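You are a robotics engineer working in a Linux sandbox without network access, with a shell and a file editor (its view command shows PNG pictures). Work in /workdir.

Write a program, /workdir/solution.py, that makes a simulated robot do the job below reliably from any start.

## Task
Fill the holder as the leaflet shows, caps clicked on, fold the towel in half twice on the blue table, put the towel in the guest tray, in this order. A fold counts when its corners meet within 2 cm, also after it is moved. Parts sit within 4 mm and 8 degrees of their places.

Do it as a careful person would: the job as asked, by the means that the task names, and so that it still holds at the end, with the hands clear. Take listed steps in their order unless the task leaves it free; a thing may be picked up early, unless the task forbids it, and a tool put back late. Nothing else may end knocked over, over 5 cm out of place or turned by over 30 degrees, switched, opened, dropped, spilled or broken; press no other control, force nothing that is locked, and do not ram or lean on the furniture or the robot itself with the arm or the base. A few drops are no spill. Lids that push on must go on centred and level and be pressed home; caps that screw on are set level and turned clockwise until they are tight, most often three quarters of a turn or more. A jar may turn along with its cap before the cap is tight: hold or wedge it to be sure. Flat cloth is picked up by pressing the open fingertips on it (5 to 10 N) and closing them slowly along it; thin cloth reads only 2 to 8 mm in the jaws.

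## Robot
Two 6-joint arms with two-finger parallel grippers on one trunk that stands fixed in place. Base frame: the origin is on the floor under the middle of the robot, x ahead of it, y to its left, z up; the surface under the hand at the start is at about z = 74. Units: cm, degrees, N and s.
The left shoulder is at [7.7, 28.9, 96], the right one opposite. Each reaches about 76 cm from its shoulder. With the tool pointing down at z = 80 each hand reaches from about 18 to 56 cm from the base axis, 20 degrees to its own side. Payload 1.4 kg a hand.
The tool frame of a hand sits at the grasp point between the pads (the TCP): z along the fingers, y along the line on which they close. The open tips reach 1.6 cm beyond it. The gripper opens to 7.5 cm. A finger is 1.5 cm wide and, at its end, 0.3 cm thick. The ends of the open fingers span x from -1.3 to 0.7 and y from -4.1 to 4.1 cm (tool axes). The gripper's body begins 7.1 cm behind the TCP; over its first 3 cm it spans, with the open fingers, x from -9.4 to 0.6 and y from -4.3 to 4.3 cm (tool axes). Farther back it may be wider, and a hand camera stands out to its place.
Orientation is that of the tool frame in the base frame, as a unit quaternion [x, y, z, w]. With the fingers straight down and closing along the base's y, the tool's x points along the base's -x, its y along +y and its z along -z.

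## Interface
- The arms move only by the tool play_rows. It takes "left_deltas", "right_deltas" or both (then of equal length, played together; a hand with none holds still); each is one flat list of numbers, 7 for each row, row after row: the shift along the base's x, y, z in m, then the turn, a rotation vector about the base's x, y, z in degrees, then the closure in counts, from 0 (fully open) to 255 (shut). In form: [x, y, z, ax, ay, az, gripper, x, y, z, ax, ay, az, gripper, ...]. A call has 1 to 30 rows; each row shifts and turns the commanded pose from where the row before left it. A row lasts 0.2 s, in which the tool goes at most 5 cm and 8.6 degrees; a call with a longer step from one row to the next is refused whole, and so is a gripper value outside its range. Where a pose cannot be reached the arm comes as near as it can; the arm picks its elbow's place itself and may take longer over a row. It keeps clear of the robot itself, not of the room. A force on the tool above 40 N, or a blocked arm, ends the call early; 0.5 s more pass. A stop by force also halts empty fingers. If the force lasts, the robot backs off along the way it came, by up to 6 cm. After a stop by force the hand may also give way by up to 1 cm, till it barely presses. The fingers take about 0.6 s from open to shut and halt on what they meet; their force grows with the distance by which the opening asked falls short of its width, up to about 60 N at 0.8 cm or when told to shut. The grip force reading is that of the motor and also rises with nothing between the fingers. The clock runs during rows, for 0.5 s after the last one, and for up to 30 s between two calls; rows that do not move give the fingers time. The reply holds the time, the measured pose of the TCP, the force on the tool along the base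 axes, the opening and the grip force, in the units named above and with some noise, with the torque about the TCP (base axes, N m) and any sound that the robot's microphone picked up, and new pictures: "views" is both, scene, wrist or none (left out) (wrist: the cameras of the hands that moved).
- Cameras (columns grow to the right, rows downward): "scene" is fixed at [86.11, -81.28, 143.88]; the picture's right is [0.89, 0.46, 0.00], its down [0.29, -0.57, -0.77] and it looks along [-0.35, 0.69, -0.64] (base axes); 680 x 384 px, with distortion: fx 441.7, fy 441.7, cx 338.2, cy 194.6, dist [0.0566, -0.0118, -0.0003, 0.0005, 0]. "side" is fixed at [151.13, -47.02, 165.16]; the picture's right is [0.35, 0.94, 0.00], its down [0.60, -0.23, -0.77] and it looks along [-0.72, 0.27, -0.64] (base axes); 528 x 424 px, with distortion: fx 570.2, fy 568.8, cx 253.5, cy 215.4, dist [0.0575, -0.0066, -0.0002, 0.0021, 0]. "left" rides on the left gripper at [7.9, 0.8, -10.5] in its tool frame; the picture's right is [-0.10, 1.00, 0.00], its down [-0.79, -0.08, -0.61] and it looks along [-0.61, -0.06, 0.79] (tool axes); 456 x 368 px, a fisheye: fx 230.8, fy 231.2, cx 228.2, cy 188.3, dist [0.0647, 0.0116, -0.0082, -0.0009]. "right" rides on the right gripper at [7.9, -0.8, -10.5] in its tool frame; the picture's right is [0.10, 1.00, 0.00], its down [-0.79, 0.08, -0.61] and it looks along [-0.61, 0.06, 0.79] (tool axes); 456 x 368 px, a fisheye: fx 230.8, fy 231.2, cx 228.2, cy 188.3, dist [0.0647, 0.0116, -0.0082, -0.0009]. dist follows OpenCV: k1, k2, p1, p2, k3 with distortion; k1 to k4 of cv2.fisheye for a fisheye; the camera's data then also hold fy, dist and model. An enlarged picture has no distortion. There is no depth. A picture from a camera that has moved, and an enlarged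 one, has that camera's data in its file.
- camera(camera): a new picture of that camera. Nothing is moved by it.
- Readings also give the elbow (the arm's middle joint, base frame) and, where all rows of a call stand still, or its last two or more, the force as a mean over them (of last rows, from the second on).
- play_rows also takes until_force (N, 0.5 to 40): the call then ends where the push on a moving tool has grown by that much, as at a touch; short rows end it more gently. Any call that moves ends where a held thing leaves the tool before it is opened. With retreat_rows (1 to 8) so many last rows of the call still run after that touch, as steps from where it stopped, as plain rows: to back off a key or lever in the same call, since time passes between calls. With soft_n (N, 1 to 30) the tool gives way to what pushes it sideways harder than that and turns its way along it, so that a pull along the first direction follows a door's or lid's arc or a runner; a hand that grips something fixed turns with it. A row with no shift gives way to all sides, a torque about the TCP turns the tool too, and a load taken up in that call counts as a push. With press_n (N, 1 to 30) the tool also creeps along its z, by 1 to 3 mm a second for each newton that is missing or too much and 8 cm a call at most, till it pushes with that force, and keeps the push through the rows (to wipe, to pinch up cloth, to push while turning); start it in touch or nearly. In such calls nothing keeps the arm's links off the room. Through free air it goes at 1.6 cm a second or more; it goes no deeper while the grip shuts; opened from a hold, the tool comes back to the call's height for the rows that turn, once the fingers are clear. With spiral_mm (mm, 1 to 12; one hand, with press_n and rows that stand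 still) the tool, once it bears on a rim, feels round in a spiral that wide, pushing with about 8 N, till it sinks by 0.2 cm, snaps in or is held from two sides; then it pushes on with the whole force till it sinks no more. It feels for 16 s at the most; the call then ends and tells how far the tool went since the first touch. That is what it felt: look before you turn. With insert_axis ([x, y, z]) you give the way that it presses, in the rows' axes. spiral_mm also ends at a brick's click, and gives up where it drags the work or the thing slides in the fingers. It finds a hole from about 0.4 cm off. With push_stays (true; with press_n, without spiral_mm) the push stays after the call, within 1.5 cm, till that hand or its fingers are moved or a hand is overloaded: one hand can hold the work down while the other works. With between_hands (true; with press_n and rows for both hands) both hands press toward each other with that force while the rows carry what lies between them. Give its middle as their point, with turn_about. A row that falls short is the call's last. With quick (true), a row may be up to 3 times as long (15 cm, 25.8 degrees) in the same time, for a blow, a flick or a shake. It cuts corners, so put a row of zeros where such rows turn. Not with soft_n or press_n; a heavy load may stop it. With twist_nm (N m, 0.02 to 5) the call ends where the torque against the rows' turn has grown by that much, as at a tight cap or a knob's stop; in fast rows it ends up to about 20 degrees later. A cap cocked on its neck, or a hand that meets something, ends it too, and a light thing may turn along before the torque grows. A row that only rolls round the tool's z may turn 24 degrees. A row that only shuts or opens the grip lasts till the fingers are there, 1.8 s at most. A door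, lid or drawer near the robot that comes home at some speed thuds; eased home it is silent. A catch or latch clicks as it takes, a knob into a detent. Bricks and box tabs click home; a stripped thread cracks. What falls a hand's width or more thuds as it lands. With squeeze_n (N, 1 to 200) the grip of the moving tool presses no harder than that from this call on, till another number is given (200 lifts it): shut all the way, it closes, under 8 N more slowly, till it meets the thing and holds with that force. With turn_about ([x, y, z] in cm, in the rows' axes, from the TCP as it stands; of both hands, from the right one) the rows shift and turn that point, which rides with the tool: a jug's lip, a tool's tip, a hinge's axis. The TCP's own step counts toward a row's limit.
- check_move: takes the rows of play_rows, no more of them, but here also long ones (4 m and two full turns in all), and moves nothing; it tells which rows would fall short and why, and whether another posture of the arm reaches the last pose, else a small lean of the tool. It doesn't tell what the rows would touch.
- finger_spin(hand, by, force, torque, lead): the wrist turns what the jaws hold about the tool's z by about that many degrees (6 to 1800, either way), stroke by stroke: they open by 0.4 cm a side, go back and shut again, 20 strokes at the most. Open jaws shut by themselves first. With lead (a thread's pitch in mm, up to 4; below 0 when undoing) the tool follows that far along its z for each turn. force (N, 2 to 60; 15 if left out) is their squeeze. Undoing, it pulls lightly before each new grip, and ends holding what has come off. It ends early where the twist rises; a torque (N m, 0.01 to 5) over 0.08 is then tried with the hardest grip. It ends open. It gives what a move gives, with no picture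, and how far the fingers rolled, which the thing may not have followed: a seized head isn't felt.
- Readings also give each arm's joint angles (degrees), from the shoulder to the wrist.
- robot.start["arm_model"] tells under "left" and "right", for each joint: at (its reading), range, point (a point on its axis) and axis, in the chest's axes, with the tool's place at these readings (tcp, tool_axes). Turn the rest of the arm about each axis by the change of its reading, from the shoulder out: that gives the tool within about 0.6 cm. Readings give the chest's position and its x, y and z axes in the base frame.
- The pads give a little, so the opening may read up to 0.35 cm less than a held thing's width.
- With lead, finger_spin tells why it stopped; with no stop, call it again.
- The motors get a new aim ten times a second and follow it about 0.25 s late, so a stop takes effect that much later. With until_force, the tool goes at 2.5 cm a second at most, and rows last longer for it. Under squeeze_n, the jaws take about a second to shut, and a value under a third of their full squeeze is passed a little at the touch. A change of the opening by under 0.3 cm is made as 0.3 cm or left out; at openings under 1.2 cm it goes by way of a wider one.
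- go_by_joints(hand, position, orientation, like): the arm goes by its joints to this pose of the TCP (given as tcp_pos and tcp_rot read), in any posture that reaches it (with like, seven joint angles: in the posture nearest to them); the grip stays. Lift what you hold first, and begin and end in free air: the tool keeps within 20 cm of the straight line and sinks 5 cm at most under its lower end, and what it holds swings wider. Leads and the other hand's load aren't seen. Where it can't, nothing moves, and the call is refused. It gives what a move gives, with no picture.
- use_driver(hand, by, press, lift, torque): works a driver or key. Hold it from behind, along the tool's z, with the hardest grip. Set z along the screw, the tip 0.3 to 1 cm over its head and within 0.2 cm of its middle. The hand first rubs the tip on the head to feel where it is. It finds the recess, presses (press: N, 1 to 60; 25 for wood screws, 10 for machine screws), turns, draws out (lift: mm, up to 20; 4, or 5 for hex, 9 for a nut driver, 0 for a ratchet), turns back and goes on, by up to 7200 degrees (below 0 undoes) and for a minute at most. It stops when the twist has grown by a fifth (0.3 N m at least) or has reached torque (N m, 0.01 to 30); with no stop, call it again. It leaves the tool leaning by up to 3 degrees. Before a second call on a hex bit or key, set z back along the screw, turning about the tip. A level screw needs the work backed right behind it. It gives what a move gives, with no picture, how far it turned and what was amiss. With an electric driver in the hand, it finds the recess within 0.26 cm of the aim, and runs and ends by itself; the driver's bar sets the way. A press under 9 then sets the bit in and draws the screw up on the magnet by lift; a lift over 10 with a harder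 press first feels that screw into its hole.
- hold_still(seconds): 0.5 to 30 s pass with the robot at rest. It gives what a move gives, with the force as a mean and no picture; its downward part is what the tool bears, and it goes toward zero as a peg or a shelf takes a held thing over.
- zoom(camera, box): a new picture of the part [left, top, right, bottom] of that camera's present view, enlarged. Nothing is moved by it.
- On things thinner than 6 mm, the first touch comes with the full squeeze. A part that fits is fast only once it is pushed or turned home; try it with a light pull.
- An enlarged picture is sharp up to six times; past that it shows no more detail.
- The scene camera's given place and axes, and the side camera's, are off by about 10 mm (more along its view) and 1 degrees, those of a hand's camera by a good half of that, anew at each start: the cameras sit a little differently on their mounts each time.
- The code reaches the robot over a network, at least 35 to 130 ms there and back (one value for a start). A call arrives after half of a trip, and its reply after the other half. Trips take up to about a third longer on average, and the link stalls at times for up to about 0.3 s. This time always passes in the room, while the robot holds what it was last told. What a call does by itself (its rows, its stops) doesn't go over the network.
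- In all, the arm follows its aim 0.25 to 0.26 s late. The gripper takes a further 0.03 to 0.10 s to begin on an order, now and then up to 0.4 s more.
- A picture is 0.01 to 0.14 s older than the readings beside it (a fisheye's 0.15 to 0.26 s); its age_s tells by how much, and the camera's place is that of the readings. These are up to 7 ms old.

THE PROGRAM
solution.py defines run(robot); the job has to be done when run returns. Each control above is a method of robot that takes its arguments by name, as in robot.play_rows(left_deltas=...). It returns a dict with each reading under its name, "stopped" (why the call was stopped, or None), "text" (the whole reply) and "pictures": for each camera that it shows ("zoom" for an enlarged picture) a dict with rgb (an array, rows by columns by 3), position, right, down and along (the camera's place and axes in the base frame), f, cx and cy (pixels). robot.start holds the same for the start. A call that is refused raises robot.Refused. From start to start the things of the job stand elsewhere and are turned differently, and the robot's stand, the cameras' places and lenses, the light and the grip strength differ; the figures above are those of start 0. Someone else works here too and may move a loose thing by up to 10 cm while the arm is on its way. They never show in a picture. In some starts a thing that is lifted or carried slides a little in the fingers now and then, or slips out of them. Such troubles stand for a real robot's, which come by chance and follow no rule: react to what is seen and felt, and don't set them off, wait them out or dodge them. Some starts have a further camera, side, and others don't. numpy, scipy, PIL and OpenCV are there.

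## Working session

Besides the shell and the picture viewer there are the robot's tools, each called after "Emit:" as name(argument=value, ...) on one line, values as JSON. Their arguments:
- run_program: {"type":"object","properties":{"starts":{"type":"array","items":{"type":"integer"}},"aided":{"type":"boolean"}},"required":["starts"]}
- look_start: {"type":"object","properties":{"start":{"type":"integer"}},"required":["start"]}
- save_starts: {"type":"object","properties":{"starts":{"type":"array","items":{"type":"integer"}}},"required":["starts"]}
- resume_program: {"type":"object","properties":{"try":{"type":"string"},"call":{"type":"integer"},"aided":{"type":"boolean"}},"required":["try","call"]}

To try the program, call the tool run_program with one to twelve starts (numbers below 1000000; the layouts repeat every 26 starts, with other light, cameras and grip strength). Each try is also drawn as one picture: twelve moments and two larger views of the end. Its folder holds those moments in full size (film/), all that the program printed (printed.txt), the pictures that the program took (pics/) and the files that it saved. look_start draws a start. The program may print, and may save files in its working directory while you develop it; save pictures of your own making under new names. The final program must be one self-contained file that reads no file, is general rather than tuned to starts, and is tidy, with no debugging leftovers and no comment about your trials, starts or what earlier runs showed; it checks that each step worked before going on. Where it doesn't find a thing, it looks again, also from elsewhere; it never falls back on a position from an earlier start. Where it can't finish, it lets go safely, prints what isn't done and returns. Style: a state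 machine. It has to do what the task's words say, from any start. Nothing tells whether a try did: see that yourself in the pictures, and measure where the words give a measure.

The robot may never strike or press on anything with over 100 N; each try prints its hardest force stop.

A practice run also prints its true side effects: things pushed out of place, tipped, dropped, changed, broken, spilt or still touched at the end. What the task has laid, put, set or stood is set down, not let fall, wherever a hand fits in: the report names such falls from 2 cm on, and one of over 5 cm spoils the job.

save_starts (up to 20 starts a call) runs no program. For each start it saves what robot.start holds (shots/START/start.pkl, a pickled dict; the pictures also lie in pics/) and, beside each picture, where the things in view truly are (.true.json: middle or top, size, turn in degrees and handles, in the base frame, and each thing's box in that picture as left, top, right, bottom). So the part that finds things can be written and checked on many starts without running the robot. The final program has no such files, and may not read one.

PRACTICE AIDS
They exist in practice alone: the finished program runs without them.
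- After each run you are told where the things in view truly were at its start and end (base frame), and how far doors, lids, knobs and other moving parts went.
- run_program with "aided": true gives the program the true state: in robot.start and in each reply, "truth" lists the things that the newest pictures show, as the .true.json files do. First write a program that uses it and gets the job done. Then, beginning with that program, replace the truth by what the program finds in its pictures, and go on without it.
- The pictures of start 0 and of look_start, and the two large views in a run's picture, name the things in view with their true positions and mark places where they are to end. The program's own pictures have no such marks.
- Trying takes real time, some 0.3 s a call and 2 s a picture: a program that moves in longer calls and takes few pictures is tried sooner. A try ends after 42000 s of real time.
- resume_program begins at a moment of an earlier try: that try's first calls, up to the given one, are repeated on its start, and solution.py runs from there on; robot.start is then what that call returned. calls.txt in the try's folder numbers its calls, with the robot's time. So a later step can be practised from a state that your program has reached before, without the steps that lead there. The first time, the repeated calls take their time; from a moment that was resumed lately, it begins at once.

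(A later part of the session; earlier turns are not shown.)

```bash
cd /workdir && cat src/g_towel.py src/h_strokes.py
```

```text
# ---------------------------------------------------------------------------------------------
# Seeing the towel
# ---------------------------------------------------------------------------------------------

LONG, SHORT = 39.5, 26.0
DIAGONAL = np.hypot(LONG, SHORT)
LAYER = 0.7
CELL = 0.25
# The least score of a corner that lies flat.
FLAT = 0.68
BANDS = np.array([0.15, 0.45, 0.9])


def disc(radius):
    return cv2.getStructuringElement(cv2.MORPH_ELLIPSE, (2 * round(radius / CELL) + 1,) * 2)


def corner_plan(side):
    """A square tip of cloth on the bare table, with a white stripe that runs beside its short edge."""
    def band(sign):
        return np.r_[grid(np.arange(1, 7.5), sign * BANDS), grid(-sign * BANDS, [-1, -2, -3, -4, -8.5, -9.5])]

    plan = [(np.array([[0.5, -0.5], [0.5, -1], [1, -0.5]]), {YELLOW: 0.1, TABLE: -0.1}),
            (band(-1), {YELLOW: 0.35, TABLE: -0.35}), (band(1), {YELLOW: -0.35, TABLE: 0.35}),
            (grid([0.9, 1.8, 2.7, 3.6], -np.linspace(4.4, 7.9, 8)), {WHITE: 0.6, OTHER: 0.6, TABLE: -0.3})]
    return [(points * (1, side), worth) for points, worth in plan]


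class Corner:
    """A corner that lies flat. Its x runs along the short edge; side is 1 if the cloth lies right of that."""

    def __init__(self, pose, side, score=0.0):
        self.pose, self.side, self.score = pose, side, score
        self.point, self.heading = place(pose), azimuth(pose[..., :3, 0])

    @classmethod
    def pair(cls, middle, length=LONG):
        """The left and the right end of an edge."""
        return [cls(middle @ shift([0, side * length / 2, 0]), side) for side in (1, -1)]

    def points_to(self, point):
        """By how many degrees its long edge misses a point."""
        return abs(wrap(azimuth(point - self.point) - self.heading + 90 * self.side))

    def frames(self, stroke):
        """Frames for the fingertips from rows of: way along the short edge, way outward, height and lean."""
        return self.pose[..., None, :, :] @ shift(stroke[:, :3] * (1, self.side, 1)) @ turn(0, -self.side * stroke[:, 3])

    def fitted(self, views, layers=1, reach=2.5, swing=12):
        z, template = TABLE_Z + LAYER * (layers - 0.5), corner_plan(self.side)
        plan, _ = match_plan(views, z, template, self.point, reach, self.heading + np.arange(-swing, swing + 1, 4), 0.3)
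        plan, score = match_plan(views, z, template, plan, 0.5, plan[2] + np.arange(-4, 5), 0.1)
        return Corner(flat_pose(*plan), self.side, score)


def edge_between(left, right):
    """The middle of the edge between two corners, with x square to it."""
    return flat_pose(*(left.point + right.point)[:2] / 2, azimuth(left.point - right.point) - 90)


class Tip:
    """A place where the towel's outline juts out: perhaps one of its corners."""

    def __init__(self, footprint, point, fill):
        self.point, self.fill = at_height(point, TABLE_Z), fill
        inward = unit(footprint.points[norm(footprint.points - point) < 5].mean(0) - point)
        self.grip = self.point + 2.8 * inward
        guesses = [Corner(flat_pose(*point[:2], azimuth(inward) + 45 * side), side) for side in (1, -1)]
        self.corner = max((guess.fitted(footprint.views, 1, 1.5, 20) for guess in guesses), key=lambda corner: corner.score)

    @property
    def likeness(self):
        """How much it looks like a corner, from 0 to 1."""
        return max(np.clip((self.corner.score - 0.5) / 0.35, 0, 1), np.clip((0.42 - self.fill) * 2.5, 0, 0.5))


class Footprint:
    """The towel from above, as the part of a plane that all pictures show covered by it."""

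    def __init__(self, views, around, z):
        axis = np.arange(-45, 45, CELL)
        self.views, self.cells = views, grid(axis + around[0], axis + around[1], [z]).reshape(len(axis), len(axis), 3)
        labels = np.array([view.label_at(self.cells) for view in views])
        sights, bare = (labels < DARK).sum(0), np.isin(labels, (TABLE, BROWN)).any(0)
        yellow = ((labels == YELLOW).sum(0) > 0.4 * sights) & ~bare
        yellow = cv2.morphologyEx(yellow.astype(np.uint8), cv2.MORPH_OPEN, disc(0.25))
        cloth = cv2.morphologyEx(yellow, cv2.MORPH_CLOSE, disc(2.0)) & ~bare
        count, parts, stats, _ = cv2.connectedComponentsWithStats(cloth)
        self.mask = ndimage.binary_fill_holes(parts == (1 + stats[1:, 4].argmax() if count > 1 else -1))
        self.points = self.cells[self.mask]
        self.area = len(self.points) * CELL ** 2
        self.hidden = self.cells[(cv2.dilate(self.mask.astype(np.uint8), disc(1.5)) > 0) & (sights == 0)]

    @property
    def middle(self):
        return at_height(self.points.mean(0), TABLE_Z)

    def tips(self):
        fills = cv2.filter2D(self.mask.astype(np.float32), -1, disc(4) / disc(4).sum())
        outline = max(cv2.findContours(self.mask.astype(np.uint8), cv2.RETR_EXTERNAL, cv2.CHAIN_APPROX_NONE)[0], key=len)
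        columns, rows = outline[:, 0].T
        fills = ndimage.gaussian_filter1d(fills[rows, columns], 1.5, mode='wrap')
        jutting = (fills == ndimage.minimum_filter1d(fills, 25, mode='wrap')) & (fills < 0.42)
        return [Tip(self, point, fill) for point, fill in zip(self.cells[rows, columns][jutting], fills[jutting])]

    def box(self, heading):
        """The tightest rectangle round it: the middle of its near side, its depth and its length."""
        frames = turn(2, heading + np.arange(-44, 45, 0.5))
        local = carry(inverse(frames), self.points[::3] * (1, 1, 0))
        low, high = local.min(1), local.max(1)
        best = (high - low)[:, :2].prod(1).argmin()
        near = frames[best] @ shift([low[best, 0], (low[best, 1] + high[best, 1]) / 2, TABLE_Z])
        return near, *(high - low)[best, :2]

    def still_there(self, view):
        core = self.cells[cv2.erode(self.mask.astype(np.uint8), disc(1.0)) > 0]
        labels = view.label_at(core)
        return np.sum(labels == TABLE) < 0.05 * np.sum(labels < DARK) + 100

    def promise(self, left, right):
        """How well the towel is likely to hang from these two tips: best from the ends of a long edge."""
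        span, across = norm(left.point - right.point), np.cross(unit(left.point - right.point), UP)
        if span > LONG + 2.5:
            return 1.2
        offsets = (self.points - right.point) @ across
        astride = min(np.mean(offsets > 2), np.mean(offsets < -2))
        value = (span - 33) / 12 - 2 * astride
        for tip, other in ((left, right), (right, left)):
            astray = tip.likeness > 0.7 and tip.corner.points_to(other.point) > 28
            value += 0.3 if astray else tip.likeness
        return value


def survey_towel(arms, around, z):
    """Looks down on the towel with both hands, and again wherever its outline is hidden."""
    scene, views = arms[0].scene, []
    aside = -scene.table[:3, 0] * 9
    targets = [around + aside, around - aside]
    for _ in range(3):
        for arm, target in zip(arms, targets):
            arm.rise()
            views.append(look_at(arm, target, (28, 34), 0.0, 2.0))
            if views[-1] is None:
                arm.other.park()
                views[-1] = look_at(arm, target, (28, 34, 42), 0.0, 2.0) or arm.look()
        footprint = Footprint(views, around, z)
        if footprint.area < 100:
            around, views = spot_towel(arms), []
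            targets = [around + aside, around - aside]
        elif len(footprint.hidden) * CELL ** 2 > 12:
            targets = footprint.hidden[np.argsort(footprint.hidden @ aside)[[-1, 0]]]
        else:
            break
    if footprint.area < 100:
        raise Trouble('the towel is not to be seen')
    return footprint


def fixed_views(link, scene):
    return [scene.view(camera, link.call('camera', camera=camera)['pictures'][camera])
            for camera in ('side', 'scene') if camera in scene.blues]


def spot_towel(arms):
    """Where the fixed cameras show the towel."""
    link, scene = arms[0].link, arms[0].scene
    footprint = Footprint(fixed_views(link, scene), carry(scene.holder, [0, -15, 0]), TABLE_Z + 1)
    if footprint.area < 20:
        raise Trouble('the towel is not to be seen')
    return footprint.middle


# ---------------------------------------------------------------------------------------------
# Planning the ways of the towel
# ---------------------------------------------------------------------------------------------

NIP = np.array([0.2, 0.0, 1.6])
TILTS = np.arange(-25, 76, 7.5)
SWIVELS_ON_CLOTH = np.arange(-60, 61, 20)
LEANS = np.array([-20, -10, 0, 12, 24, 36, 48])
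# Degrees by which the hand's stance may stray: while the cloth lies, while it bends and while it hangs.
FIRM, EASY, FREE = 5, 20, 35


class EdgeGrip:
    """A pinch across a short edge: one fingertip stays on the cloth, the other sweeps the hem up against it."""

    CLEAR = 1.2

    def __init__(self, layers, along, opening, leans):
        self.layers, self.along, self.opening, self.leans = layers, along, opening, leans
        self.hem = opening - self.CLEAR
        self.start = np.array([[1.5, -1, 10, leans[0], EASY], [along, -self.hem, 0, leans[1], FIRM]])


def stroke(along, outward, height, lean, give):
    """A way for the fingertips in the axes of a corner."""
    return np.stack(np.broadcast_arrays(along, outward, height, lean, give), -1).astype(float)


def drawn(sunk, drag, scale):
    """How far the hand has gone ahead once it has sunk so far: it first draws the hanging end straight."""
    return np.maximum(sunk, 0) + drag * (1 - np.exp(-np.maximum(sunk + 1, 0) / scale))


def first_fold_strokes(grip):
    """Peeling the towel up, laying its lower half away from the robot, and bringing the upper half back."""
    sunk, angles = np.array([-3, -1, 0, 1, 2.5, 5, 8, 12]), np.radians([90, 70, 50, 35, 20, 0])
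    outward, radius = 0.35 - grip.hem, 12.6 - grip.along
    peel = stroke(grip.along + np.array([1, 4]), -grip.hem, [6, 14], 14, [EASY, FREE])
    lay = stroke(drawn(sunk, 3, 2) - 3.5, outward, SHORT - grip.along - sunk, 10, FREE)
    arc = stroke(12.6 - radius * np.cos(angles), outward, 1.4 + 0.9 * radius * np.sin(angles), 10, [EASY] * 5 + [FIRM])
    return np.r_[grip.start, peel], np.r_[lay, arc]


def second_fold_stroke(grip):
    """A look at the strip's other end, the pinch, and an arc to that end."""
    angles, radius = np.radians(np.arange(18, 181, 18)), LONG / 2 - grip.hem + 0.2
    shares = (1 - np.cos(angles)) / 2
    arc = stroke(grip.along + 0.4 * shares, -grip.hem - 2 * radius * shares, 2.6 * shares + 0.8 * radius * np.sin(angles),
                 np.linspace(grip.leans[1], 5, 10), [EASY] * 9 + [15])
    return np.r_[[(1.5, 3 - LONG, 11, 10, EASY)], grip.start, arc]


def carry_strokes(grip):
    """Lifting the stack by its corners, and laying it down with the crease first."""
    sunk = np.array([-4, 0, 1.5, 3.5, 6, 10, 14, 17.7])
    ahead = 0.85 * drawn(sunk, 4.7, 4)
    lift = stroke(grip.along, -grip.hem - np.array([1, 4, 9, 13]), [5, 11, 17, 23], grip.leans[1], [10, 15, EASY, EASY])
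    lay = stroke(grip.along, ahead - ahead[-1] - 3.5, 19 - sunk, np.linspace(35, grip.leans[1], 8), [EASY] + [8] * 6 + [FIRM])
    return np.r_[grip.start, lift], lay


SHEET_GRIP = EdgeGrip(1, 1.6, 3.5, (10, 16))
STRIP_GRIP = EdgeGrip(2, 6.5, 5.0, (14, 22))
STACK_GRIP = EdgeGrip(4, 5.0, 7.0, (20, 28))
PEEL, FIRST_FOLD = first_fold_strokes(SHEET_GRIP)
SECOND_FOLD = second_fold_stroke(STRIP_GRIP)
LIFT_STACK, LAY_STACK = carry_strokes(STACK_GRIP)


def effort(arm, poses, opening):
    """How awkward poses are for an arm: without end where they are out of reach or something is in the way."""
    angles, slack = arm.reach(poses)
    cost, near = np.full(slack.shape, np.inf), slack > 1
    centres, radii = arm.balls(angles[near], opening)
    over_table = np.where(radii > 1.3, centres[..., 2] - TABLE_Z - 1.5, 9)
    room = (np.minimum(arm.scene.gap(centres, hollow=True), over_table) - radii) * np.where(radii < 0.7, 2.5, 1)
    room = np.minimum(room.min(-1), arm.body_room(angles[near], opening))
    cost[near] = np.where(room > 0.3, 8 / np.minimum(slack[near], 16) + 1 / np.clip(room, 0.3, 3), np.inf)
    return cost


class Course:
    """An arm's way through frames for its fingertips, priced for each stance (swivel, tilt) of the hand.

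    At each frame the hand may stray from that stance by about the degrees given, and lean more or less.
    """

    def __init__(self, arm, frames, give, opening, swivels=(0,), leans=(0,)):
        stances, choices = grid(swivels, TILTS), grid(swivels, TILTS, leans)
        holds = turn(0, -choices[:, 2]) @ tool_pose(0 * UP, *choices[:, :2].T) @ shift(-NIP)
        self.options = frames[..., None, :, :] @ holds
        straying = (norm(stances[:, None] - choices[:, :2]) / np.reshape(give, (-1, 1, 1))) ** 2 + (choices[:, 2] / 30) ** 2
        cost = effort(arm, self.options, opening)[..., None, :] + straying
        self.picks, cost = cost.argmin(-1), cost.min(-1)
        self.costs = cost.mean(-2) + 0.3 * cost.max(-2) + abs(stances - (0, 10)) @ (1 / 120, 1 / 40)
        self.arm, self.cost = arm, self.costs.min(-1)

    @classmethod
    def along(cls, arm, opening, *parts, **freedom):
        """The course for strokes, each given with its corner."""
        frames = np.concatenate([corner.frames(rows) for corner, rows in parts], -3)
        return cls(arm, frames, np.concatenate([rows[:, 4] for _, rows in parts]), opening, **freedom)

    def poses(self, stance=None):
        stance = self.costs.argmin() if stance is None else stance
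        if np.isinf(self.costs[stance]):
            raise Trouble(f'the {self.arm.hand} arm has no way with the towel')
        return self.options[np.arange(len(self.options)), self.picks[:, stance]]


def apart(courses):
    """The least distance between the two arms along their courses."""
    (left, left_radii), (right, right_radii) = (course.arm.balls(course.arm.reach(course.poses())[0], 3.5) for course in courses)
    return (norm(left[:, :, None] - right[:, None]) - left_radii[:, None] - right_radii).min()


def sites(scene, length, depth):
    """Free rectangles on the table, as the middles of their near sides, and the room round them."""
    along, inset, yaw = grid(np.arange(-33, 25, 3), np.arange(2.5, 17, 1.5), [-16, -8, 0, 8, 16]).T
    along = along + carry(inverse(scene.table), place(scene.holder))[0]
    frames = scene.table @ shift(np.c_[along, inset, 0 * yaw]) @ turn(2, 90 + yaw)
    cloth = carry(frames, grid(np.linspace(0, depth, 6), np.linspace(-0.5, 0.5, 13) * length, [1]))
    room = np.minimum(scene.gap(cloth), scene.inset(cloth)).min(-1)
    return frames[room > 1.5], room[room > 1.5]


class Berth:
    """An arm's ways of laying a stack in the tray: with its corners at either end, and a little askew if need be."""

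    def __init__(self, arm, side):
        end, skew, aside, along = grid([0, 180], [0, -10, 10], [0, -1.2, 1.2], [0, -1.5, 1.5]).T
        frames = (arm.scene.tray @ turn(2, end) @ shift(np.c_[aside, along, 0 * end]) @ turn(2, skew)
                  @ shift([-SHORT / 4 - 0.7, side * LONG / 4, 0]))
        fits = skew * aside == 0
        self.courses = [Course.along(arm, 4, (Corner(frame, side), LAY_STACK), leans=side * LEANS) for frame in frames[fits]]
        costs = np.array([course.costs for course in self.courses]) + (abs(skew) / 8 + abs(aside) / 2 + abs(along) / 3)[fits, None]
        self.picks, self.costs = costs.argmin(0), costs.min(0)

    def poses(self, stance):
        return self.courses[self.picks[stance]].poses(stance)


def folding_site(arms):
    """Where the strip's open side should lie so that all that follows is in reach, and the side of its flap."""
    frames, room = sites(arms[0].scene, LONG + 2, SHORT / 2 + 0.5)
    first = 12 / np.minimum(room, 6) + sum(Course.along(arm, SHEET_GRIP.opening, (corner, FIRST_FOLD[[0, 7, -1]])).cost
                                           for arm, corner in zip(arms, Corner.pair(frames)))
    frames, first = frames[np.isfinite(first)], first[np.isfinite(first)]
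    ends, plans = Corner.pair(frames), []
    for flap, end in (ends, ends[::-1]):
        berths = {arm: Berth(arm, end.side).costs for arm in arms}
        carries = [(Course.along(arm, STACK_GRIP.opening, (end, LIFT_STACK[[1, -1]])).costs + berth).min(-1)
                   for arm, berth in berths.items() if np.isfinite(berth).any()]
        cost = first + np.min(carries, 0, initial=np.inf)
        for index in np.argsort(cost)[:min(40, np.isfinite(cost).sum())]:
            flip = (Corner(flap.pose[index], flap.side), SECOND_FOLD[::2])
            second = min(Course.along(arm, STRIP_GRIP.opening, flip).cost for arm in arms)
            plans.append((cost[index] + second, index, flap.side))
    cost, index, side = min(plans, default=(np.inf, 0, 0))
    if np.isinf(cost):
        raise Trouble('there is no place to fold the towel')
    return frames[index], side


def spreading_stroke(height, depth):
    """Laying the towel from two hands, away from the robot, with its lower edge drawn flat."""
    sunk = np.r_[-2, 0, 1.5, np.linspace(4, height - 3.5, 4)]
    return stroke(np.minimum(drawn(sunk, 5, 2) - 5, depth - 2), 0, height - 2 - sunk, 0, FREE)


def spreading_site(arms):
    """The place where the towel can be laid out deepest with its near corners easy to pinch, and that depth."""
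    best = (np.inf, None, 0)
    for depth in (25, 22, 19, 16):
        frames, room = sites(arms[0].scene, LONG + 4, depth)
        cost = 6 / np.minimum(room, 4) - depth / 2.5
        for arm, corner in zip(arms, Corner.pair(frames, LONG - 2)):
            rows = spreading_stroke(29, depth)[::3]
            cost = cost + Course(arm, corner.frames(rows), FREE, 3.5, SWIVELS_ON_CLOTH[1::2]).cost
            cost = cost + Course.along(arm, SHEET_GRIP.opening, (corner, PEEL[1:2] - [(2, 0, 0, 0, 0), (-4, 0, 0, 0, 0)])).cost
        if len(cost) and cost.min() < best[0]:
            best = (cost.min(), frames[cost.argmin()], depth)
    if best[1] is None:
        raise Trouble('there is no place to spread the towel')
    return best[1:]


def feasible(courses):
    return all(np.isfinite(course.cost) for course in courses) and apart(courses) > 2


def plan_fold(arms, tips, site):
    """Both arms' courses for the first fold and the corners they start from, if a long edge lies flat."""
    corners = sorted((tip.corner for tip in tips if tip.corner.score > FLAT), key=lambda corner: -corner.score)
    for left, right in permutations(corners, 2):
        facing = max(left.points_to(right.point), right.points_to(left.point)) < 30
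        if left.side > right.side and facing and LONG - 8 < norm(left.point - right.point) < LONG + 1.5:
            courses = [Course.along(arm, SHEET_GRIP.opening, (corner, PEEL), (end, FIRST_FOLD))
                       for arm, corner, end in zip(arms, (left, right), Corner.pair(site))]
            if feasible(courses):
                return courses, (left, right)
    return None


def plan_spread(arms, tips, site):
    """Both arms' courses from a pinch at two tips of the towel to where it hangs over the site."""
    left, right = sorted((tip.grip for tip in tips), key=lambda point: -point @ site[:3, 1])
    line = flat_pose(*(left + right)[:2] / 2, azimuth(left - right) - 90)
    middles = between(line, site @ shift([-5, 0, 0]), [0, 0, 0.1, 0.3, 0.55, 0.8, 1])
    ends = Corner.pair(raised(middles, np.array([0.4, 10, 17, 23, 27, 29, 29])), norm(left - right))
    courses = [Course(arm, end.pose, [10, EASY] + [FREE] * 5, 3.5, SWIVELS_ON_CLOTH) for arm, end in zip(arms, ends)]
    return courses if feasible(courses) else None


def shaking_course(arm, point, start, end):
    """From a pinch up to where the towel hangs free, and down a slope that lays it out."""
    shares = np.array([(0, 0, 0.01), (0, 0, 0.22), (0.1, 0.1, 0.45), (0.3, 0.3, 0.68), (0.65, 0.65, 0.88), (1, 1, 1)])
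    points = np.r_[point + (start - point) * shares, np.linspace(start, end, 7)[1:]]
    return Course(arm, shift(points) @ turn(2, arm.heading_to(points)), [10, EASY] + [60] * 10, 3.5, SWIVELS_ON_CLOTH)


def plan_shake(arms, tips, lanes):
    """The easiest course that hangs the towel from one of its tips, the first if it can be, and lays it in a lane."""
    for tip in tips:
        for height in (48, 43, 38):
            course = min((shaking_course(arm, tip.grip, start + height * UP, end + 1.5 * UP)
                          for arm in arms for lane in lanes for start, end in (lane, lane[::-1])), key=lambda course: course.cost)
            if course.cost < 8:
                return course
    raise Trouble('no tip of the towel is within reach')
```

```bash
cd /workdir && cat src/i_folding.py src/e_arm.py
```

```text
# ---------------------------------------------------------------------------------------------
# Handling the towel
# ---------------------------------------------------------------------------------------------

def nip_of(arm):
    return place(arm.pose @ shift(NIP))


def holds_cloth(arm):
    return arm.load is None and arm.closure > 250 and arm.gap > 0.08


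def sweep(paths, speed=3.0):
    """Leads the fingertips of one hand or both through their poses, in step."""
    ways = {arm: np.concatenate([[arm.command], arm.linkage.tool(arm.aim_for(np.array(poses)))]) @ shift(NIP)
            for arm, poses in paths.items()}
    steps = np.array([difference(way[:-1], way[1:]) for way in ways.values()])
    time = np.r_[0, np.cumsum(np.maximum(norm(steps[..., :3]) / speed, norm(steps[..., 3:]) / 7).max(0) + 1e-6)]
    moments = np.interp(eased(int(np.ceil(1.32 * time[-1]))) * time[-1], time, np.arange(len(time)))
    legs = np.minimum(moments.astype(int), len(time) - 2)
    rows = {arm: arm.rows(np.concatenate([between(way[leg], way[leg + 1], [moment - leg]) for leg, moment in zip(legs, moments)])
                          @ shift(-NIP)) for arm, way in ways.items()}
    reply = next(iter(paths)).link.play(rows)
    if reply['stopped']:
        raise Trouble(f'the hands stopped: {reply["stopped"]}')
    if any(arm.closure > 250 and not holds_cloth(arm) for arm in paths):
        raise Trouble('the towel has slipped from the fingers')


def nip_cloth(arm, poses, opening):
    """Presses the open fingertips down and closes them slowly while the hand goes through these poses."""
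    press = dict(press_n=6, insert_axis=[0, 0, -1])
    arm.grip(opening, 3, squeeze_n=200, **press)
    rows = arm.rows(poses)
    rows[:, 2], rows[:, 6] = 0, np.linspace(arm.closure, closure_for(0.8), len(poses))[1:]
    arm.play(rows, **press)
    arm.play(np.c_[np.zeros((2, 6)), [255, 255]])
    if not holds_cloth(arm):
        raise Trouble('the fingers have missed the towel')


def pinch(arm, pose, footprint):
    """Pinches up a fold of the towel."""
    arm.rise()
    arm.travel(arm.lifted(pose, 3.5), 3.5)
    if not footprint.still_there(arm.look()):
        raise Trouble('the towel has been moved')
    arm.line(raised(pose, 2.5))
    arm.line(raised(pose, 0.3), 0.7)
    nip_cloth(arm, np.array([pose] * 8), 3.5)


def look_at_corner(arm, grip, corner, pose):
    arm.rise()
    arm.travel(pose, grip.opening)
    seen = corner.fitted([arm.look()], grip.layers)
    if seen.score < FLAT - 0.15:
        raise Trouble('a corner of the towel does not lie as it did')
    return seen


def grip_edge(arm, grip, corner, poses):
    """Looks at a corner from the first pose and pinches the hem beside it in the stance of the second."""
    seen = look_at_corner(arm, grip, corner, poses[0])
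    closed = np.linspace(0, grip.opening - 0.8, 11)
    outer_finger = seen.frames(stroke(grip.along, grip.CLEAR - closed, 0, np.linspace(*grip.leans, 11), 0))
    stance = inverse(corner.frames(grip.start)[1]) @ poses[1]
    closing = outer_finger @ shift(np.outer((closed - grip.opening) / 2, [0, seen.side, 0])) @ stance
    arm.line(raised(closing[0], 4))
    arm.approach(raised(closing[0], 1.5))
    arm.line(closing[0], 0.7)
    nip_cloth(arm, closing, grip.opening)
    return seen


def release(arms, opening=3.0):
    """Opens slowly, so that the hem unbends, and goes straight up."""
    arms[0].link.play({arm: np.c_[np.zeros((6, 6)), np.linspace(arm.closure, closure_for(opening), 7)[1:]] for arm in arms})
    for arm in arms:
        arm.rise(1.5)


def stretch(arms):
    """Draws the hands apart till the towel is taut between them, and eases off. Gives their distance."""
    left, right = arms
    way = unit((nip_of(left) - nip_of(right)) * (1, 1, 0))

    def widen(by):
        left.link.play({arm: [np.r_[way * by / 400 * arm.linkage.side, 0, 0, 0, 255]] * 2 for arm in arms})
        return norm(nip_of(left) - nip_of(right))

    spans = [0, widen(1.5)]
    while spans[-1] - spans[-2] > 0.8 and spans[-1] < DIAGONAL - 3:
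        spans.append(widen(1.5))
    if not all(map(holds_cloth, arms)):
        raise Trouble('the towel has slipped from the fingers')
    return spans[-1] - 0.3


def spread_out(courses, footprint, site, depth):
    """Lifts the towel with both hands, draws it taut and lays it out away from the robot."""
    arms = [course.arm for course in courses]
    for course in courses:
        pinch(course.arm, course.poses()[0], footprint)
    sweep({course.arm: course.poses()[1:] for course in courses})
    span = stretch(arms)
    for height in np.arange(np.clip(LONG * SHORT / (span + 3) + 3, 27, 37), 22, -2):
        courses = [Course.along(arm, 3, (end, spreading_stroke(height, depth)), swivels=SWIVELS_ON_CLOTH)
                   for arm, end in zip(arms, Corner.pair(site, span))]
        if all(np.isfinite(course.cost) for course in courses):
            break
    sweep({course.arm: course.poses()[:1] for course in courses})
    sweep({course.arm: course.poses()[1:] for course in courses}, 2.5)
    release(arms)


def shake_out(course, footprint):
    """Lets the towel hang from one hand, which untangles it, and lays it down at full length."""
    arm, poses = course.arm, course.poses()
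    arm.other.park()
    pinch(arm, poses[0], footprint)
    sweep({arm: poses[1:6]}, 4)
    sweep({arm: poses[6:]})
    release([arm])


def fold_lengthwise(courses, corners, site):
    """Hangs the towel from the ends of a long edge, lays half of it down and sets these corners on the lower ones."""
    arms = [course.arm for course in courses]
    for course, corner in zip(courses, corners):
        grip_edge(course.arm, SHEET_GRIP, corner, course.poses())
    sweep({course.arm: course.poses()[2:len(PEEL) + 1] for course in courses})
    sweep({course.arm: course.poses()[len(PEEL) + 1:-3] for course in courses}, 2)
    lower = Corner.pair(site)
    for rows, reach, speed in ((FIRST_FOLD[-3:-1], 6, 1.5), (FIRST_FOLD[-1:], 1.5, 1)):
        lower = [corner.fitted([arm.look()], 1, reach, 20) for arm, corner in zip(arms, lower)]
        if min(corner.score for corner in lower) < FLAT - 0.1 or abs(norm(lower[0].point - lower[1].point) - LONG) > 1.5:
            sweep({course.arm: course.poses()[[-5, -7]] for course in courses})
            raise Trouble('the lower edge of the towel does not lie flat')
        lower = Corner.pair(edge_between(*lower))
        sweep({course.arm: Course.along(course.arm, 3, (corner, rows)).poses(course.costs.argmin())
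               for course, corner in zip(courses, lower)}, speed)
    release(arms)
    return edge_between(*lower)


def fold_across(arms, flap, end):
    """Flips one end of the strip onto the other."""
    course = min((Course.along(arm, STRIP_GRIP.opening, (flap, SECOND_FOLD)) for arm in arms), key=lambda course: course.cost)
    arm, stance, poses = course.arm, course.costs.argmin(), course.poses()
    arm.other.park()
    end = look_at_corner(arm, STRIP_GRIP, end, poses[0])
    flap = grip_edge(arm, STRIP_GRIP, flap, poses[1:])
    arc = SECOND_FOLD[3:]
    from_flap, to_end = flap.frames(arc), Corner(end.pose @ shift([0, flap.side * LONG, 0]), flap.side).frames(arc)
    frames = np.concatenate([between(a, b, [share]) for a, b, share in zip(from_flap, to_end, np.linspace(0, 1, len(arc)))])
    sweep({arm: Course(arm, frames, arc[:, 4], 3).poses(stance)}, 2.5)
    release([arm])


def take_stack(arms, corner):
    """Lifts the folded towel by the end with its corners. Gives the arm and its stance."""
    courses = [Course.along(arm, STACK_GRIP.opening, (corner, LIFT_STACK)) for arm in arms]
    costs = np.array([course.costs + Berth(course.arm, corner.side).costs for course in courses])
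    index, stance = np.unravel_index(costs.argmin(), costs.shape)
    if np.isinf(costs.min()):
        raise Trouble('no arm reaches from the towel to the tray')
    arm, poses = arms[index], courses[index].poses(stance)
    arm.other.park()
    grip_edge(arm, STACK_GRIP, corner, poses)
    sweep({arm: poses[2:]})
    return arm, stance


def lay_stack(arm, side, stance):
    """Swings the hanging stack over the tray and lays it in. Gives the heading of its short edges."""
    scene = arm.scene
    for _ in range(3):
        poses = Berth(arm, side).poses(stance)
        swing = np.linspace(arm.angles, arm.reach(poses[0])[0], 7)[1:]
        sweep({arm: arm.drift @ arm.calibration.true_links(arm.hand, swing)[:, 6]})
        if not scene.tray_moved([arm.look()] + fixed_views(arm.link, scene)):
            break
    sweep({arm: poses[1:]}, 2)
    release([arm], 4.0)
    return azimuth(poses[-1][:3, 1]) - 90


def put_cloth_down(arms):
    """Lowers whatever part of the towel the hands still hold and lets go of it."""
    paths = {}
    for arm in arms:
        way = raised(arm.pose, np.linspace(0, min(0, TABLE_Z + 3 - nip_of(arm)[2]), 12))
        free = np.isfinite(effort(arm, way, 3.5))
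        paths[arm] = way[[np.argmin(np.r_[free[1:], False])]]
    sweep(paths)
    release(arms, 3.5)


# ---------------------------------------------------------------------------------------------
# Arms: shapes, routes and moves in true (calibrated) poses
# ---------------------------------------------------------------------------------------------

FULL_OPENING = 7.5
CEILING = TABLE_Z + 8.8
ROW_UNITS = np.array([100, 100, 100, 1, 1, 1])
# Degrees by which each joint's command must turn to take up the play that friction leaves.
PLAY = np.array([0.35, 0.7, 0.7, 0.7, 0.6, 0.6])


def hand_balls(opening, side):
    """Balls (x, y, z, radius in tool axes) that fill the fingers, the gripper's body and the camera."""
    balls = [(8.6, 0.75 * side, -12, 1.6)] + [(x, 0, -12.2, 0.8) for x in (0, 2, 4, 6)]
    balls += [(-4.4, 0, z, 3.0) for z in (-11, -14, -17)]
    balls += [(x, y, -7.9, 1.4) for x in (-8.4, -5.8, -3.2, -0.7) for y in (-2.8, 0, 2.8)]
    for z, back in ((1.3, -0.5), (0.4, -1.4), (-0.7, -2.3), (-2, -3.2), (-3.6, -4.6), (-5.4, -8.6)):
        radius = max(0.3, 0.17 + 0.13 * (1.6 - z))
        for x in np.linspace(0.65 - radius, back + radius, int((0.65 - back) / 1.6) + 2):
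            balls += [(x, sign * (opening / 2 + radius), z, radius) for sign in (-1, 1)]
    return np.array(balls, float)


def closure_for(opening):
    return 255 * (1 - opening / FULL_OPENING)


def eased(count):
    """Shares of a way for so many rows, gentle at both ends."""
    share = np.arange(count + 1) / count
    return share + 0.6 * share * (1 - share) * (2 * share - 1)


class Link:
    """The connection to the robot, with its newest readings."""

    def __init__(self, robot):
        self.robot = robot
        self.readings = dict(robot.start)
        self.snaps = 0

    def call(self, control, **arguments):
        try:
            reply = getattr(self.robot, control)(**arguments)
        except self.robot.Refused as refusal:
            raise Trouble(f'{control} was refused: {refusal}') from refusal
        self.readings.update(reply)
        self.snaps += 'snap' in str(reply.get('heard'))
        return reply

    def play(self, rows, **options):
        """Plays rows for one arm or both; gives the reply of the last call."""
        count = max(len(part) for part in rows.values())
        for start in range(0, count, 30):
            deltas = {f'{arm.hand}_deltas': [float(value) for value in np.ravel(part[start:start + 30])]
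                      for arm, part in rows.items()}
            reply = self.call('play_rows', **deltas, **options)
            for arm, part in rows.items():
                arm.follow(np.array(part[start:start + 30], float), reply['stopped'] or '', 'press_n' in options)
            if reply['stopped']:
                break
        return reply


class Arm:
    def __init__(self, hand, link, scene):
        self.hand, self.link, self.scene = hand, link, scene
        self.calibration = scene.calibration
        self.linkage = self.calibration.linkages[hand]
        self.closure = 0.0
        self.drift = np.eye(4)
        self.command, self.lag, self.sense = self.read_pose, np.zeros(6), np.ones(6)
        self.load = self.grasp = self.other = None

    def reading(self, name):
        return self.link.readings[f'{self.hand}_{name}']

    @property
    def angles(self):
        return self.linkage.angles(self.reading('joint angles'))

    @property
    def gap(self):
        return self.reading('finger_gap')

    @property
    def read_pose(self):
        pose = shift(self.reading('tcp_pos'))
        pose[:3, :3] = Rotation.from_quat(self.reading('tcp_rot')).as_matrix()
        return pose

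    @property
    def pose(self):
        """Where the tool truly is."""
        error = self.calibration.true_links(self.hand, self.angles)[6] @ inverse(self.linkage.tool(self.angles))
        return self.drift @ error @ self.read_pose

    def follow(self, rows, stopped, pressed):
        """Keeps track of the commanded pose and closure through rows that have been played."""
        way = [self.command]
        for row in rows:
            way += [stepped(way[-1], row[:6] * ROW_UNITS * share) for share in (0.25, 0.5, 0.75, 1)]
        self.command, self.closure = way[-1], rows[-1, 6]
        if "row's line" in stopped:
            self.command = min(way, key=lambda pose: norm(place(pose) - place(self.read_pose)))
        elif stopped or pressed:
            self.command = self.read_pose

    def catch_up(self):
        """In free air the tool rests near its command; where it does not, the command was misjudged."""
        step = difference(self.command, self.read_pose)
        astray = norm(step[:3]) > 0.9 or norm(step[3:]) > 3
        if astray:
            self.command = self.read_pose
        return astray

    def heading_to(self, point):
        return azimuth(point - self.linkage.base)

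    def reach(self, poses):
        """Joint readings for true poses, and the slack that they leave."""
        return self.calibration.angles_for(self.hand, inverse(self.drift) @ poses)

    def balls(self, angles, opening, loaded=True, as_read=False):
        """Centres and radii of balls that fill the forearm, the hand and its load."""
        links = self.linkage.links(angles) if as_read else self.drift @ self.calibration.true_links(self.hand, angles)
        parts = [(2, np.array([[x, 0, 5, 3.8] for x in (0, 8, 16, 24)], float)),
                 (3, np.array([[0, 0, 0, 4], [5, 0, -7.4, 3.2]])), (6, hand_balls(opening, self.linkage.side))]
        if loaded and self.load is not None:
            heights = (0.85,) if self.load.kind == CAP else (1.2, 3.5, 5.8)
            parts.append((6, np.c_[carry(self.grasp, np.outer(heights, UP)), np.full(len(heights), 1.7)]))
        centres = np.concatenate([carry(links[..., link, :, :], balls[:, :3]) for link, balls in parts], -2)
        return centres, np.concatenate([balls[:, 3] for _, balls in parts])

    def body_room(self, angles, opening, guard=0.9):
        """Clearance from the robot's body, truly and as the robot's own guard reckons it."""
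        centres, radii = self.balls(angles, opening)
        guarded = body_gap(self.balls(angles, opening, as_read=True)[0]) - guard
        return (np.minimum(body_gap(centres), guarded) - radii).min(-1)

    def room(self, angles):
        """Clearance in transit: above all loose things, and away from the leaflet and the robot."""
        centres, radii = self.balls(angles, self.gap)
        theirs, their_radii = self.other.balls(self.other.angles, self.other.gap)
        theirs, their_radii = theirs[their_radii > 1.3], their_radii[their_radii > 1.3]
        gap = np.minimum(centres[..., 2] - CEILING, self.scene.gap(centres, self.scene.things) - 1)
        gap = np.minimum(gap, (norm(centres[..., None, :] - theirs) - their_radii).min(-1) - 2)
        return np.minimum((gap - radii).min(-1), self.body_room(angles, self.gap))

    def route(self, goal):
        """Joint waypoints from here to the goal angles that keep clear of everything."""
        start, shares = self.angles, np.linspace(0, 1, 13)[:, None]
        needed = min(0.8, *(self.room(np.array([start, goal])) - 0.4))
        if self.room(start + (goal - start) * shares).min() >= needed:
            return [start, goal]
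        middle = self.calibration.true_links(self.hand, (start + goal) / 2)[6]
        heading, vias = self.heading_to(place(middle)), []
        for out, up, tilt in grid([0, -8, 8, -16, 16], [0, 4, 8, 14, 20], [0, 15, 35]):
            via, slack = self.reach(stepped(middle, np.r_[level(heading) * out + UP * up, level(heading - 90) * tilt]))
            if slack > 1:
                vias.append(via)
        for via in sorted(vias, key=lambda via: norm(via - start) + norm(via - goal)):
            if self.room(np.r_[start + (via - start) * shares, via + (goal - via) * shares]).min() >= needed:
                return [start, via, goal]
        raise Trouble(f'the {self.hand} arm has no free route')

    def rows(self, read_poses, opening=None):
        """Rows that lead through these poses (as read); the fingers go to the opening on the way."""
        steps = difference(read_poses[:-1], read_poses[1:]) / ROW_UNITS
        closure = self.closure if opening is None else closure_for(opening)
        return np.c_[steps, np.full(len(steps), closure)]

    @staticmethod
    def row_count(read_poses, speed):
        """How many rows a finely sampled way needs at this speed (cm a row)."""
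        steps = difference(read_poses[:-1], read_poses[1:])
        longest = np.maximum(norm(steps[:, :3]) / min(speed, 4.6), norm(steps[:, 3:]) / 8).max()
        return int(np.ceil(1.32 * longest * len(steps) + 1e-6))

    def play(self, rows, **options):
        """Plays rows; a stop that was not asked for is trouble."""
        reply = self.link.play({self: rows}, **options)
        stopped = reply['stopped'] or ''
        if stopped and ('left the tool' in stopped or 'until_force' not in options):
            raise Trouble(f'the {self.hand} arm stopped: {stopped}')
        return reply

    def travel(self, goal, opening=None):
        """Goes through free air to a pose above the loose things."""
        self.drift = np.eye(4)
        angles, slack = self.reach(goal)
        if slack < -1:
            raise Trouble(f'the {self.hand} arm cannot reach that pose')
        self.lag = np.zeros(6)
        self.catch_up()
        self.pass_through(np.array(self.route(angles)), opening)
        if self.catch_up():
            self.line(goal)

    def pass_through(self, waypoints, opening):
        way = np.r_[0, np.cumsum(norm(np.diff(waypoints, axis=0)) + 1e-6)]
        ahead = difference(self.linkage.tool(waypoints[0]), self.command)

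        def poses(shares):
            angles = np.stack([np.interp(shares * way[-1], way, joint) for joint in waypoints.T], -1)
            return np.array([stepped(pose, ahead * (1 - share)) for pose, share in zip(self.linkage.tool(angles), shares)])

        self.play(self.rows(poses(eased(self.row_count(poses(np.linspace(0, 1, 41)), 4.6))), opening))

    def aim_for(self, goal):
        """The joint angles to command for a true pose, given the lag that friction was seen to leave."""
        angles, slack = self.reach(goal)
        if np.min(slack) < -4:
            raise Trouble(f'the {self.hand} arm cannot reach that pose')
        return angles + self.lag

    def leg(self, start, end, speed):
        return between(start, end, eased(self.row_count(np.array([start, end]), speed)))[1:]

    def line_rows(self, goal, speed=2.5, opening=None):
        poses = self.leg(self.command, self.linkage.tool(self.aim_for(goal)), speed)
        return self.rows(np.concatenate([[self.command], poses]), opening)

    def line(self, goal, speed=2.5, opening=None, **options):
        return self.play(self.line_rows(goal, speed, opening), **options)

    def pass_by(self, goals):
        """Goes through true poses that lie close together, one to a row."""
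        return self.play(self.rows(np.concatenate([[self.command], self.linkage.tool(self.aim_for(np.array(goals)))])))

    def approach(self, goal, speed=2.0):
        """Comes down to a pose with each joint turning its usual way at the end, so that its lag repeats."""
        now, angles = self.linkage.solve(self.command)[0], self.aim_for(goal)
        if not self.lag.any():
            self.sense = np.sign(angles - self.aim_for(raised(goal, 1.0)))
            self.sense[[0, 4, 5]] = 1, -1, 1
        via, end = self.linkage.tool(np.array([angles - self.sense * np.maximum(self.sense * (angles - now), PLAY), angles]))
        self.play(self.rows(np.concatenate([[self.command], self.leg(self.command, via, 2), [via], self.leg(via, end, speed)])))
        if norm(self.miss(goal)) > 1.6:
            raise Trouble(f'something holds the {self.hand} arm back')
        self.lag = angles - self.reach(self.pose)[0]

    def miss(self, goal):
        return place(self.pose) - place(goal)

    def push(self, start, point, forces):
        """From the command `start`, at which it just touches, the tool bears down on a point with these forces."""
        angles = self.linkage.solve(start)[0]
        strain = self.linkage.strain(angles, carry(start @ inverse(self.pose), point), -UP)
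        count = self.row_count(self.linkage.tool(angles + np.outer(np.linspace(*forces, 5), strain)), 1.2)
        poses = self.linkage.tool(angles + np.outer(np.linspace(*forces, count + 1), strain))
        return self.play(self.rows(np.concatenate([[self.command], poses[1:]])))

    def grip(self, opening, rows=1, **options):
        closures = np.linspace(self.closure, closure_for(opening), rows + 1)[1:]
        return self.play(np.c_[np.zeros((rows, 6)), closures], **options)

    def lifted(self, pose, opening, loaded=True):
        """The pose straight above this one at which hand and load are over the loose things."""
        balls = hand_balls(opening, self.linkage.side)
        lowest = (carry(pose, balls[:, :3])[..., 2] - balls[:, 3]).min(-1)
        if loaded and self.load is not None:
            lowest = np.minimum(lowest, place(pose @ self.grasp)[..., 2] - 0.5)
        return raised(pose, np.maximum(CEILING + 1.0 - lowest, 0))

    def rise(self, speed=2.5):
        """Straight up out of the work, as far as needed and as far as the arm can."""
        pose = self.pose
        way = between(pose, self.lifted(pose, self.gap), np.linspace(0, 1, 11))
        way = way[:max(1, np.argmin(np.r_[self.reach(way)[1] > -2, False]))]
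        if norm(place(way[-1]) - place(pose)) > 0.5:
            self.line(way[-1], speed)

    def park(self):
        side = self.linkage.side
        home = tool_pose([20, 50 * side, 100], 55 * side, 15)
        if norm(place(self.pose) - place(home)) > 4:
            self.rise()
            self.travel(home)

    def look(self):
        """Takes a picture with the hand's camera and lets the scene take it in."""
        picture = self.link.call('camera', camera=self.hand)['pictures'][self.hand]
        return self.take_in(picture)

    def take_in(self, picture):
        calibration = self.calibration
        view = self.scene.view(self.hand, picture, self.angles)
        self.drift = np.eye(4)
        if self.gap > FULL_OPENING - 0.05:
            calibration.add_fingertips(view, self.read_pose)
        covers = [] if self.load is None else hulls_of(view, shape_of(self.load.kind), self.pose @ self.grasp)
        view.seen = self.scene.observe(view, covers)
        calibration.aim(view)
        drift = twist(calibration.values[calibration.blocks[self.hand][calibration.DRIFT]])
        self.drift = view.pose @ drift @ inverse(view.pose)
        return view
```

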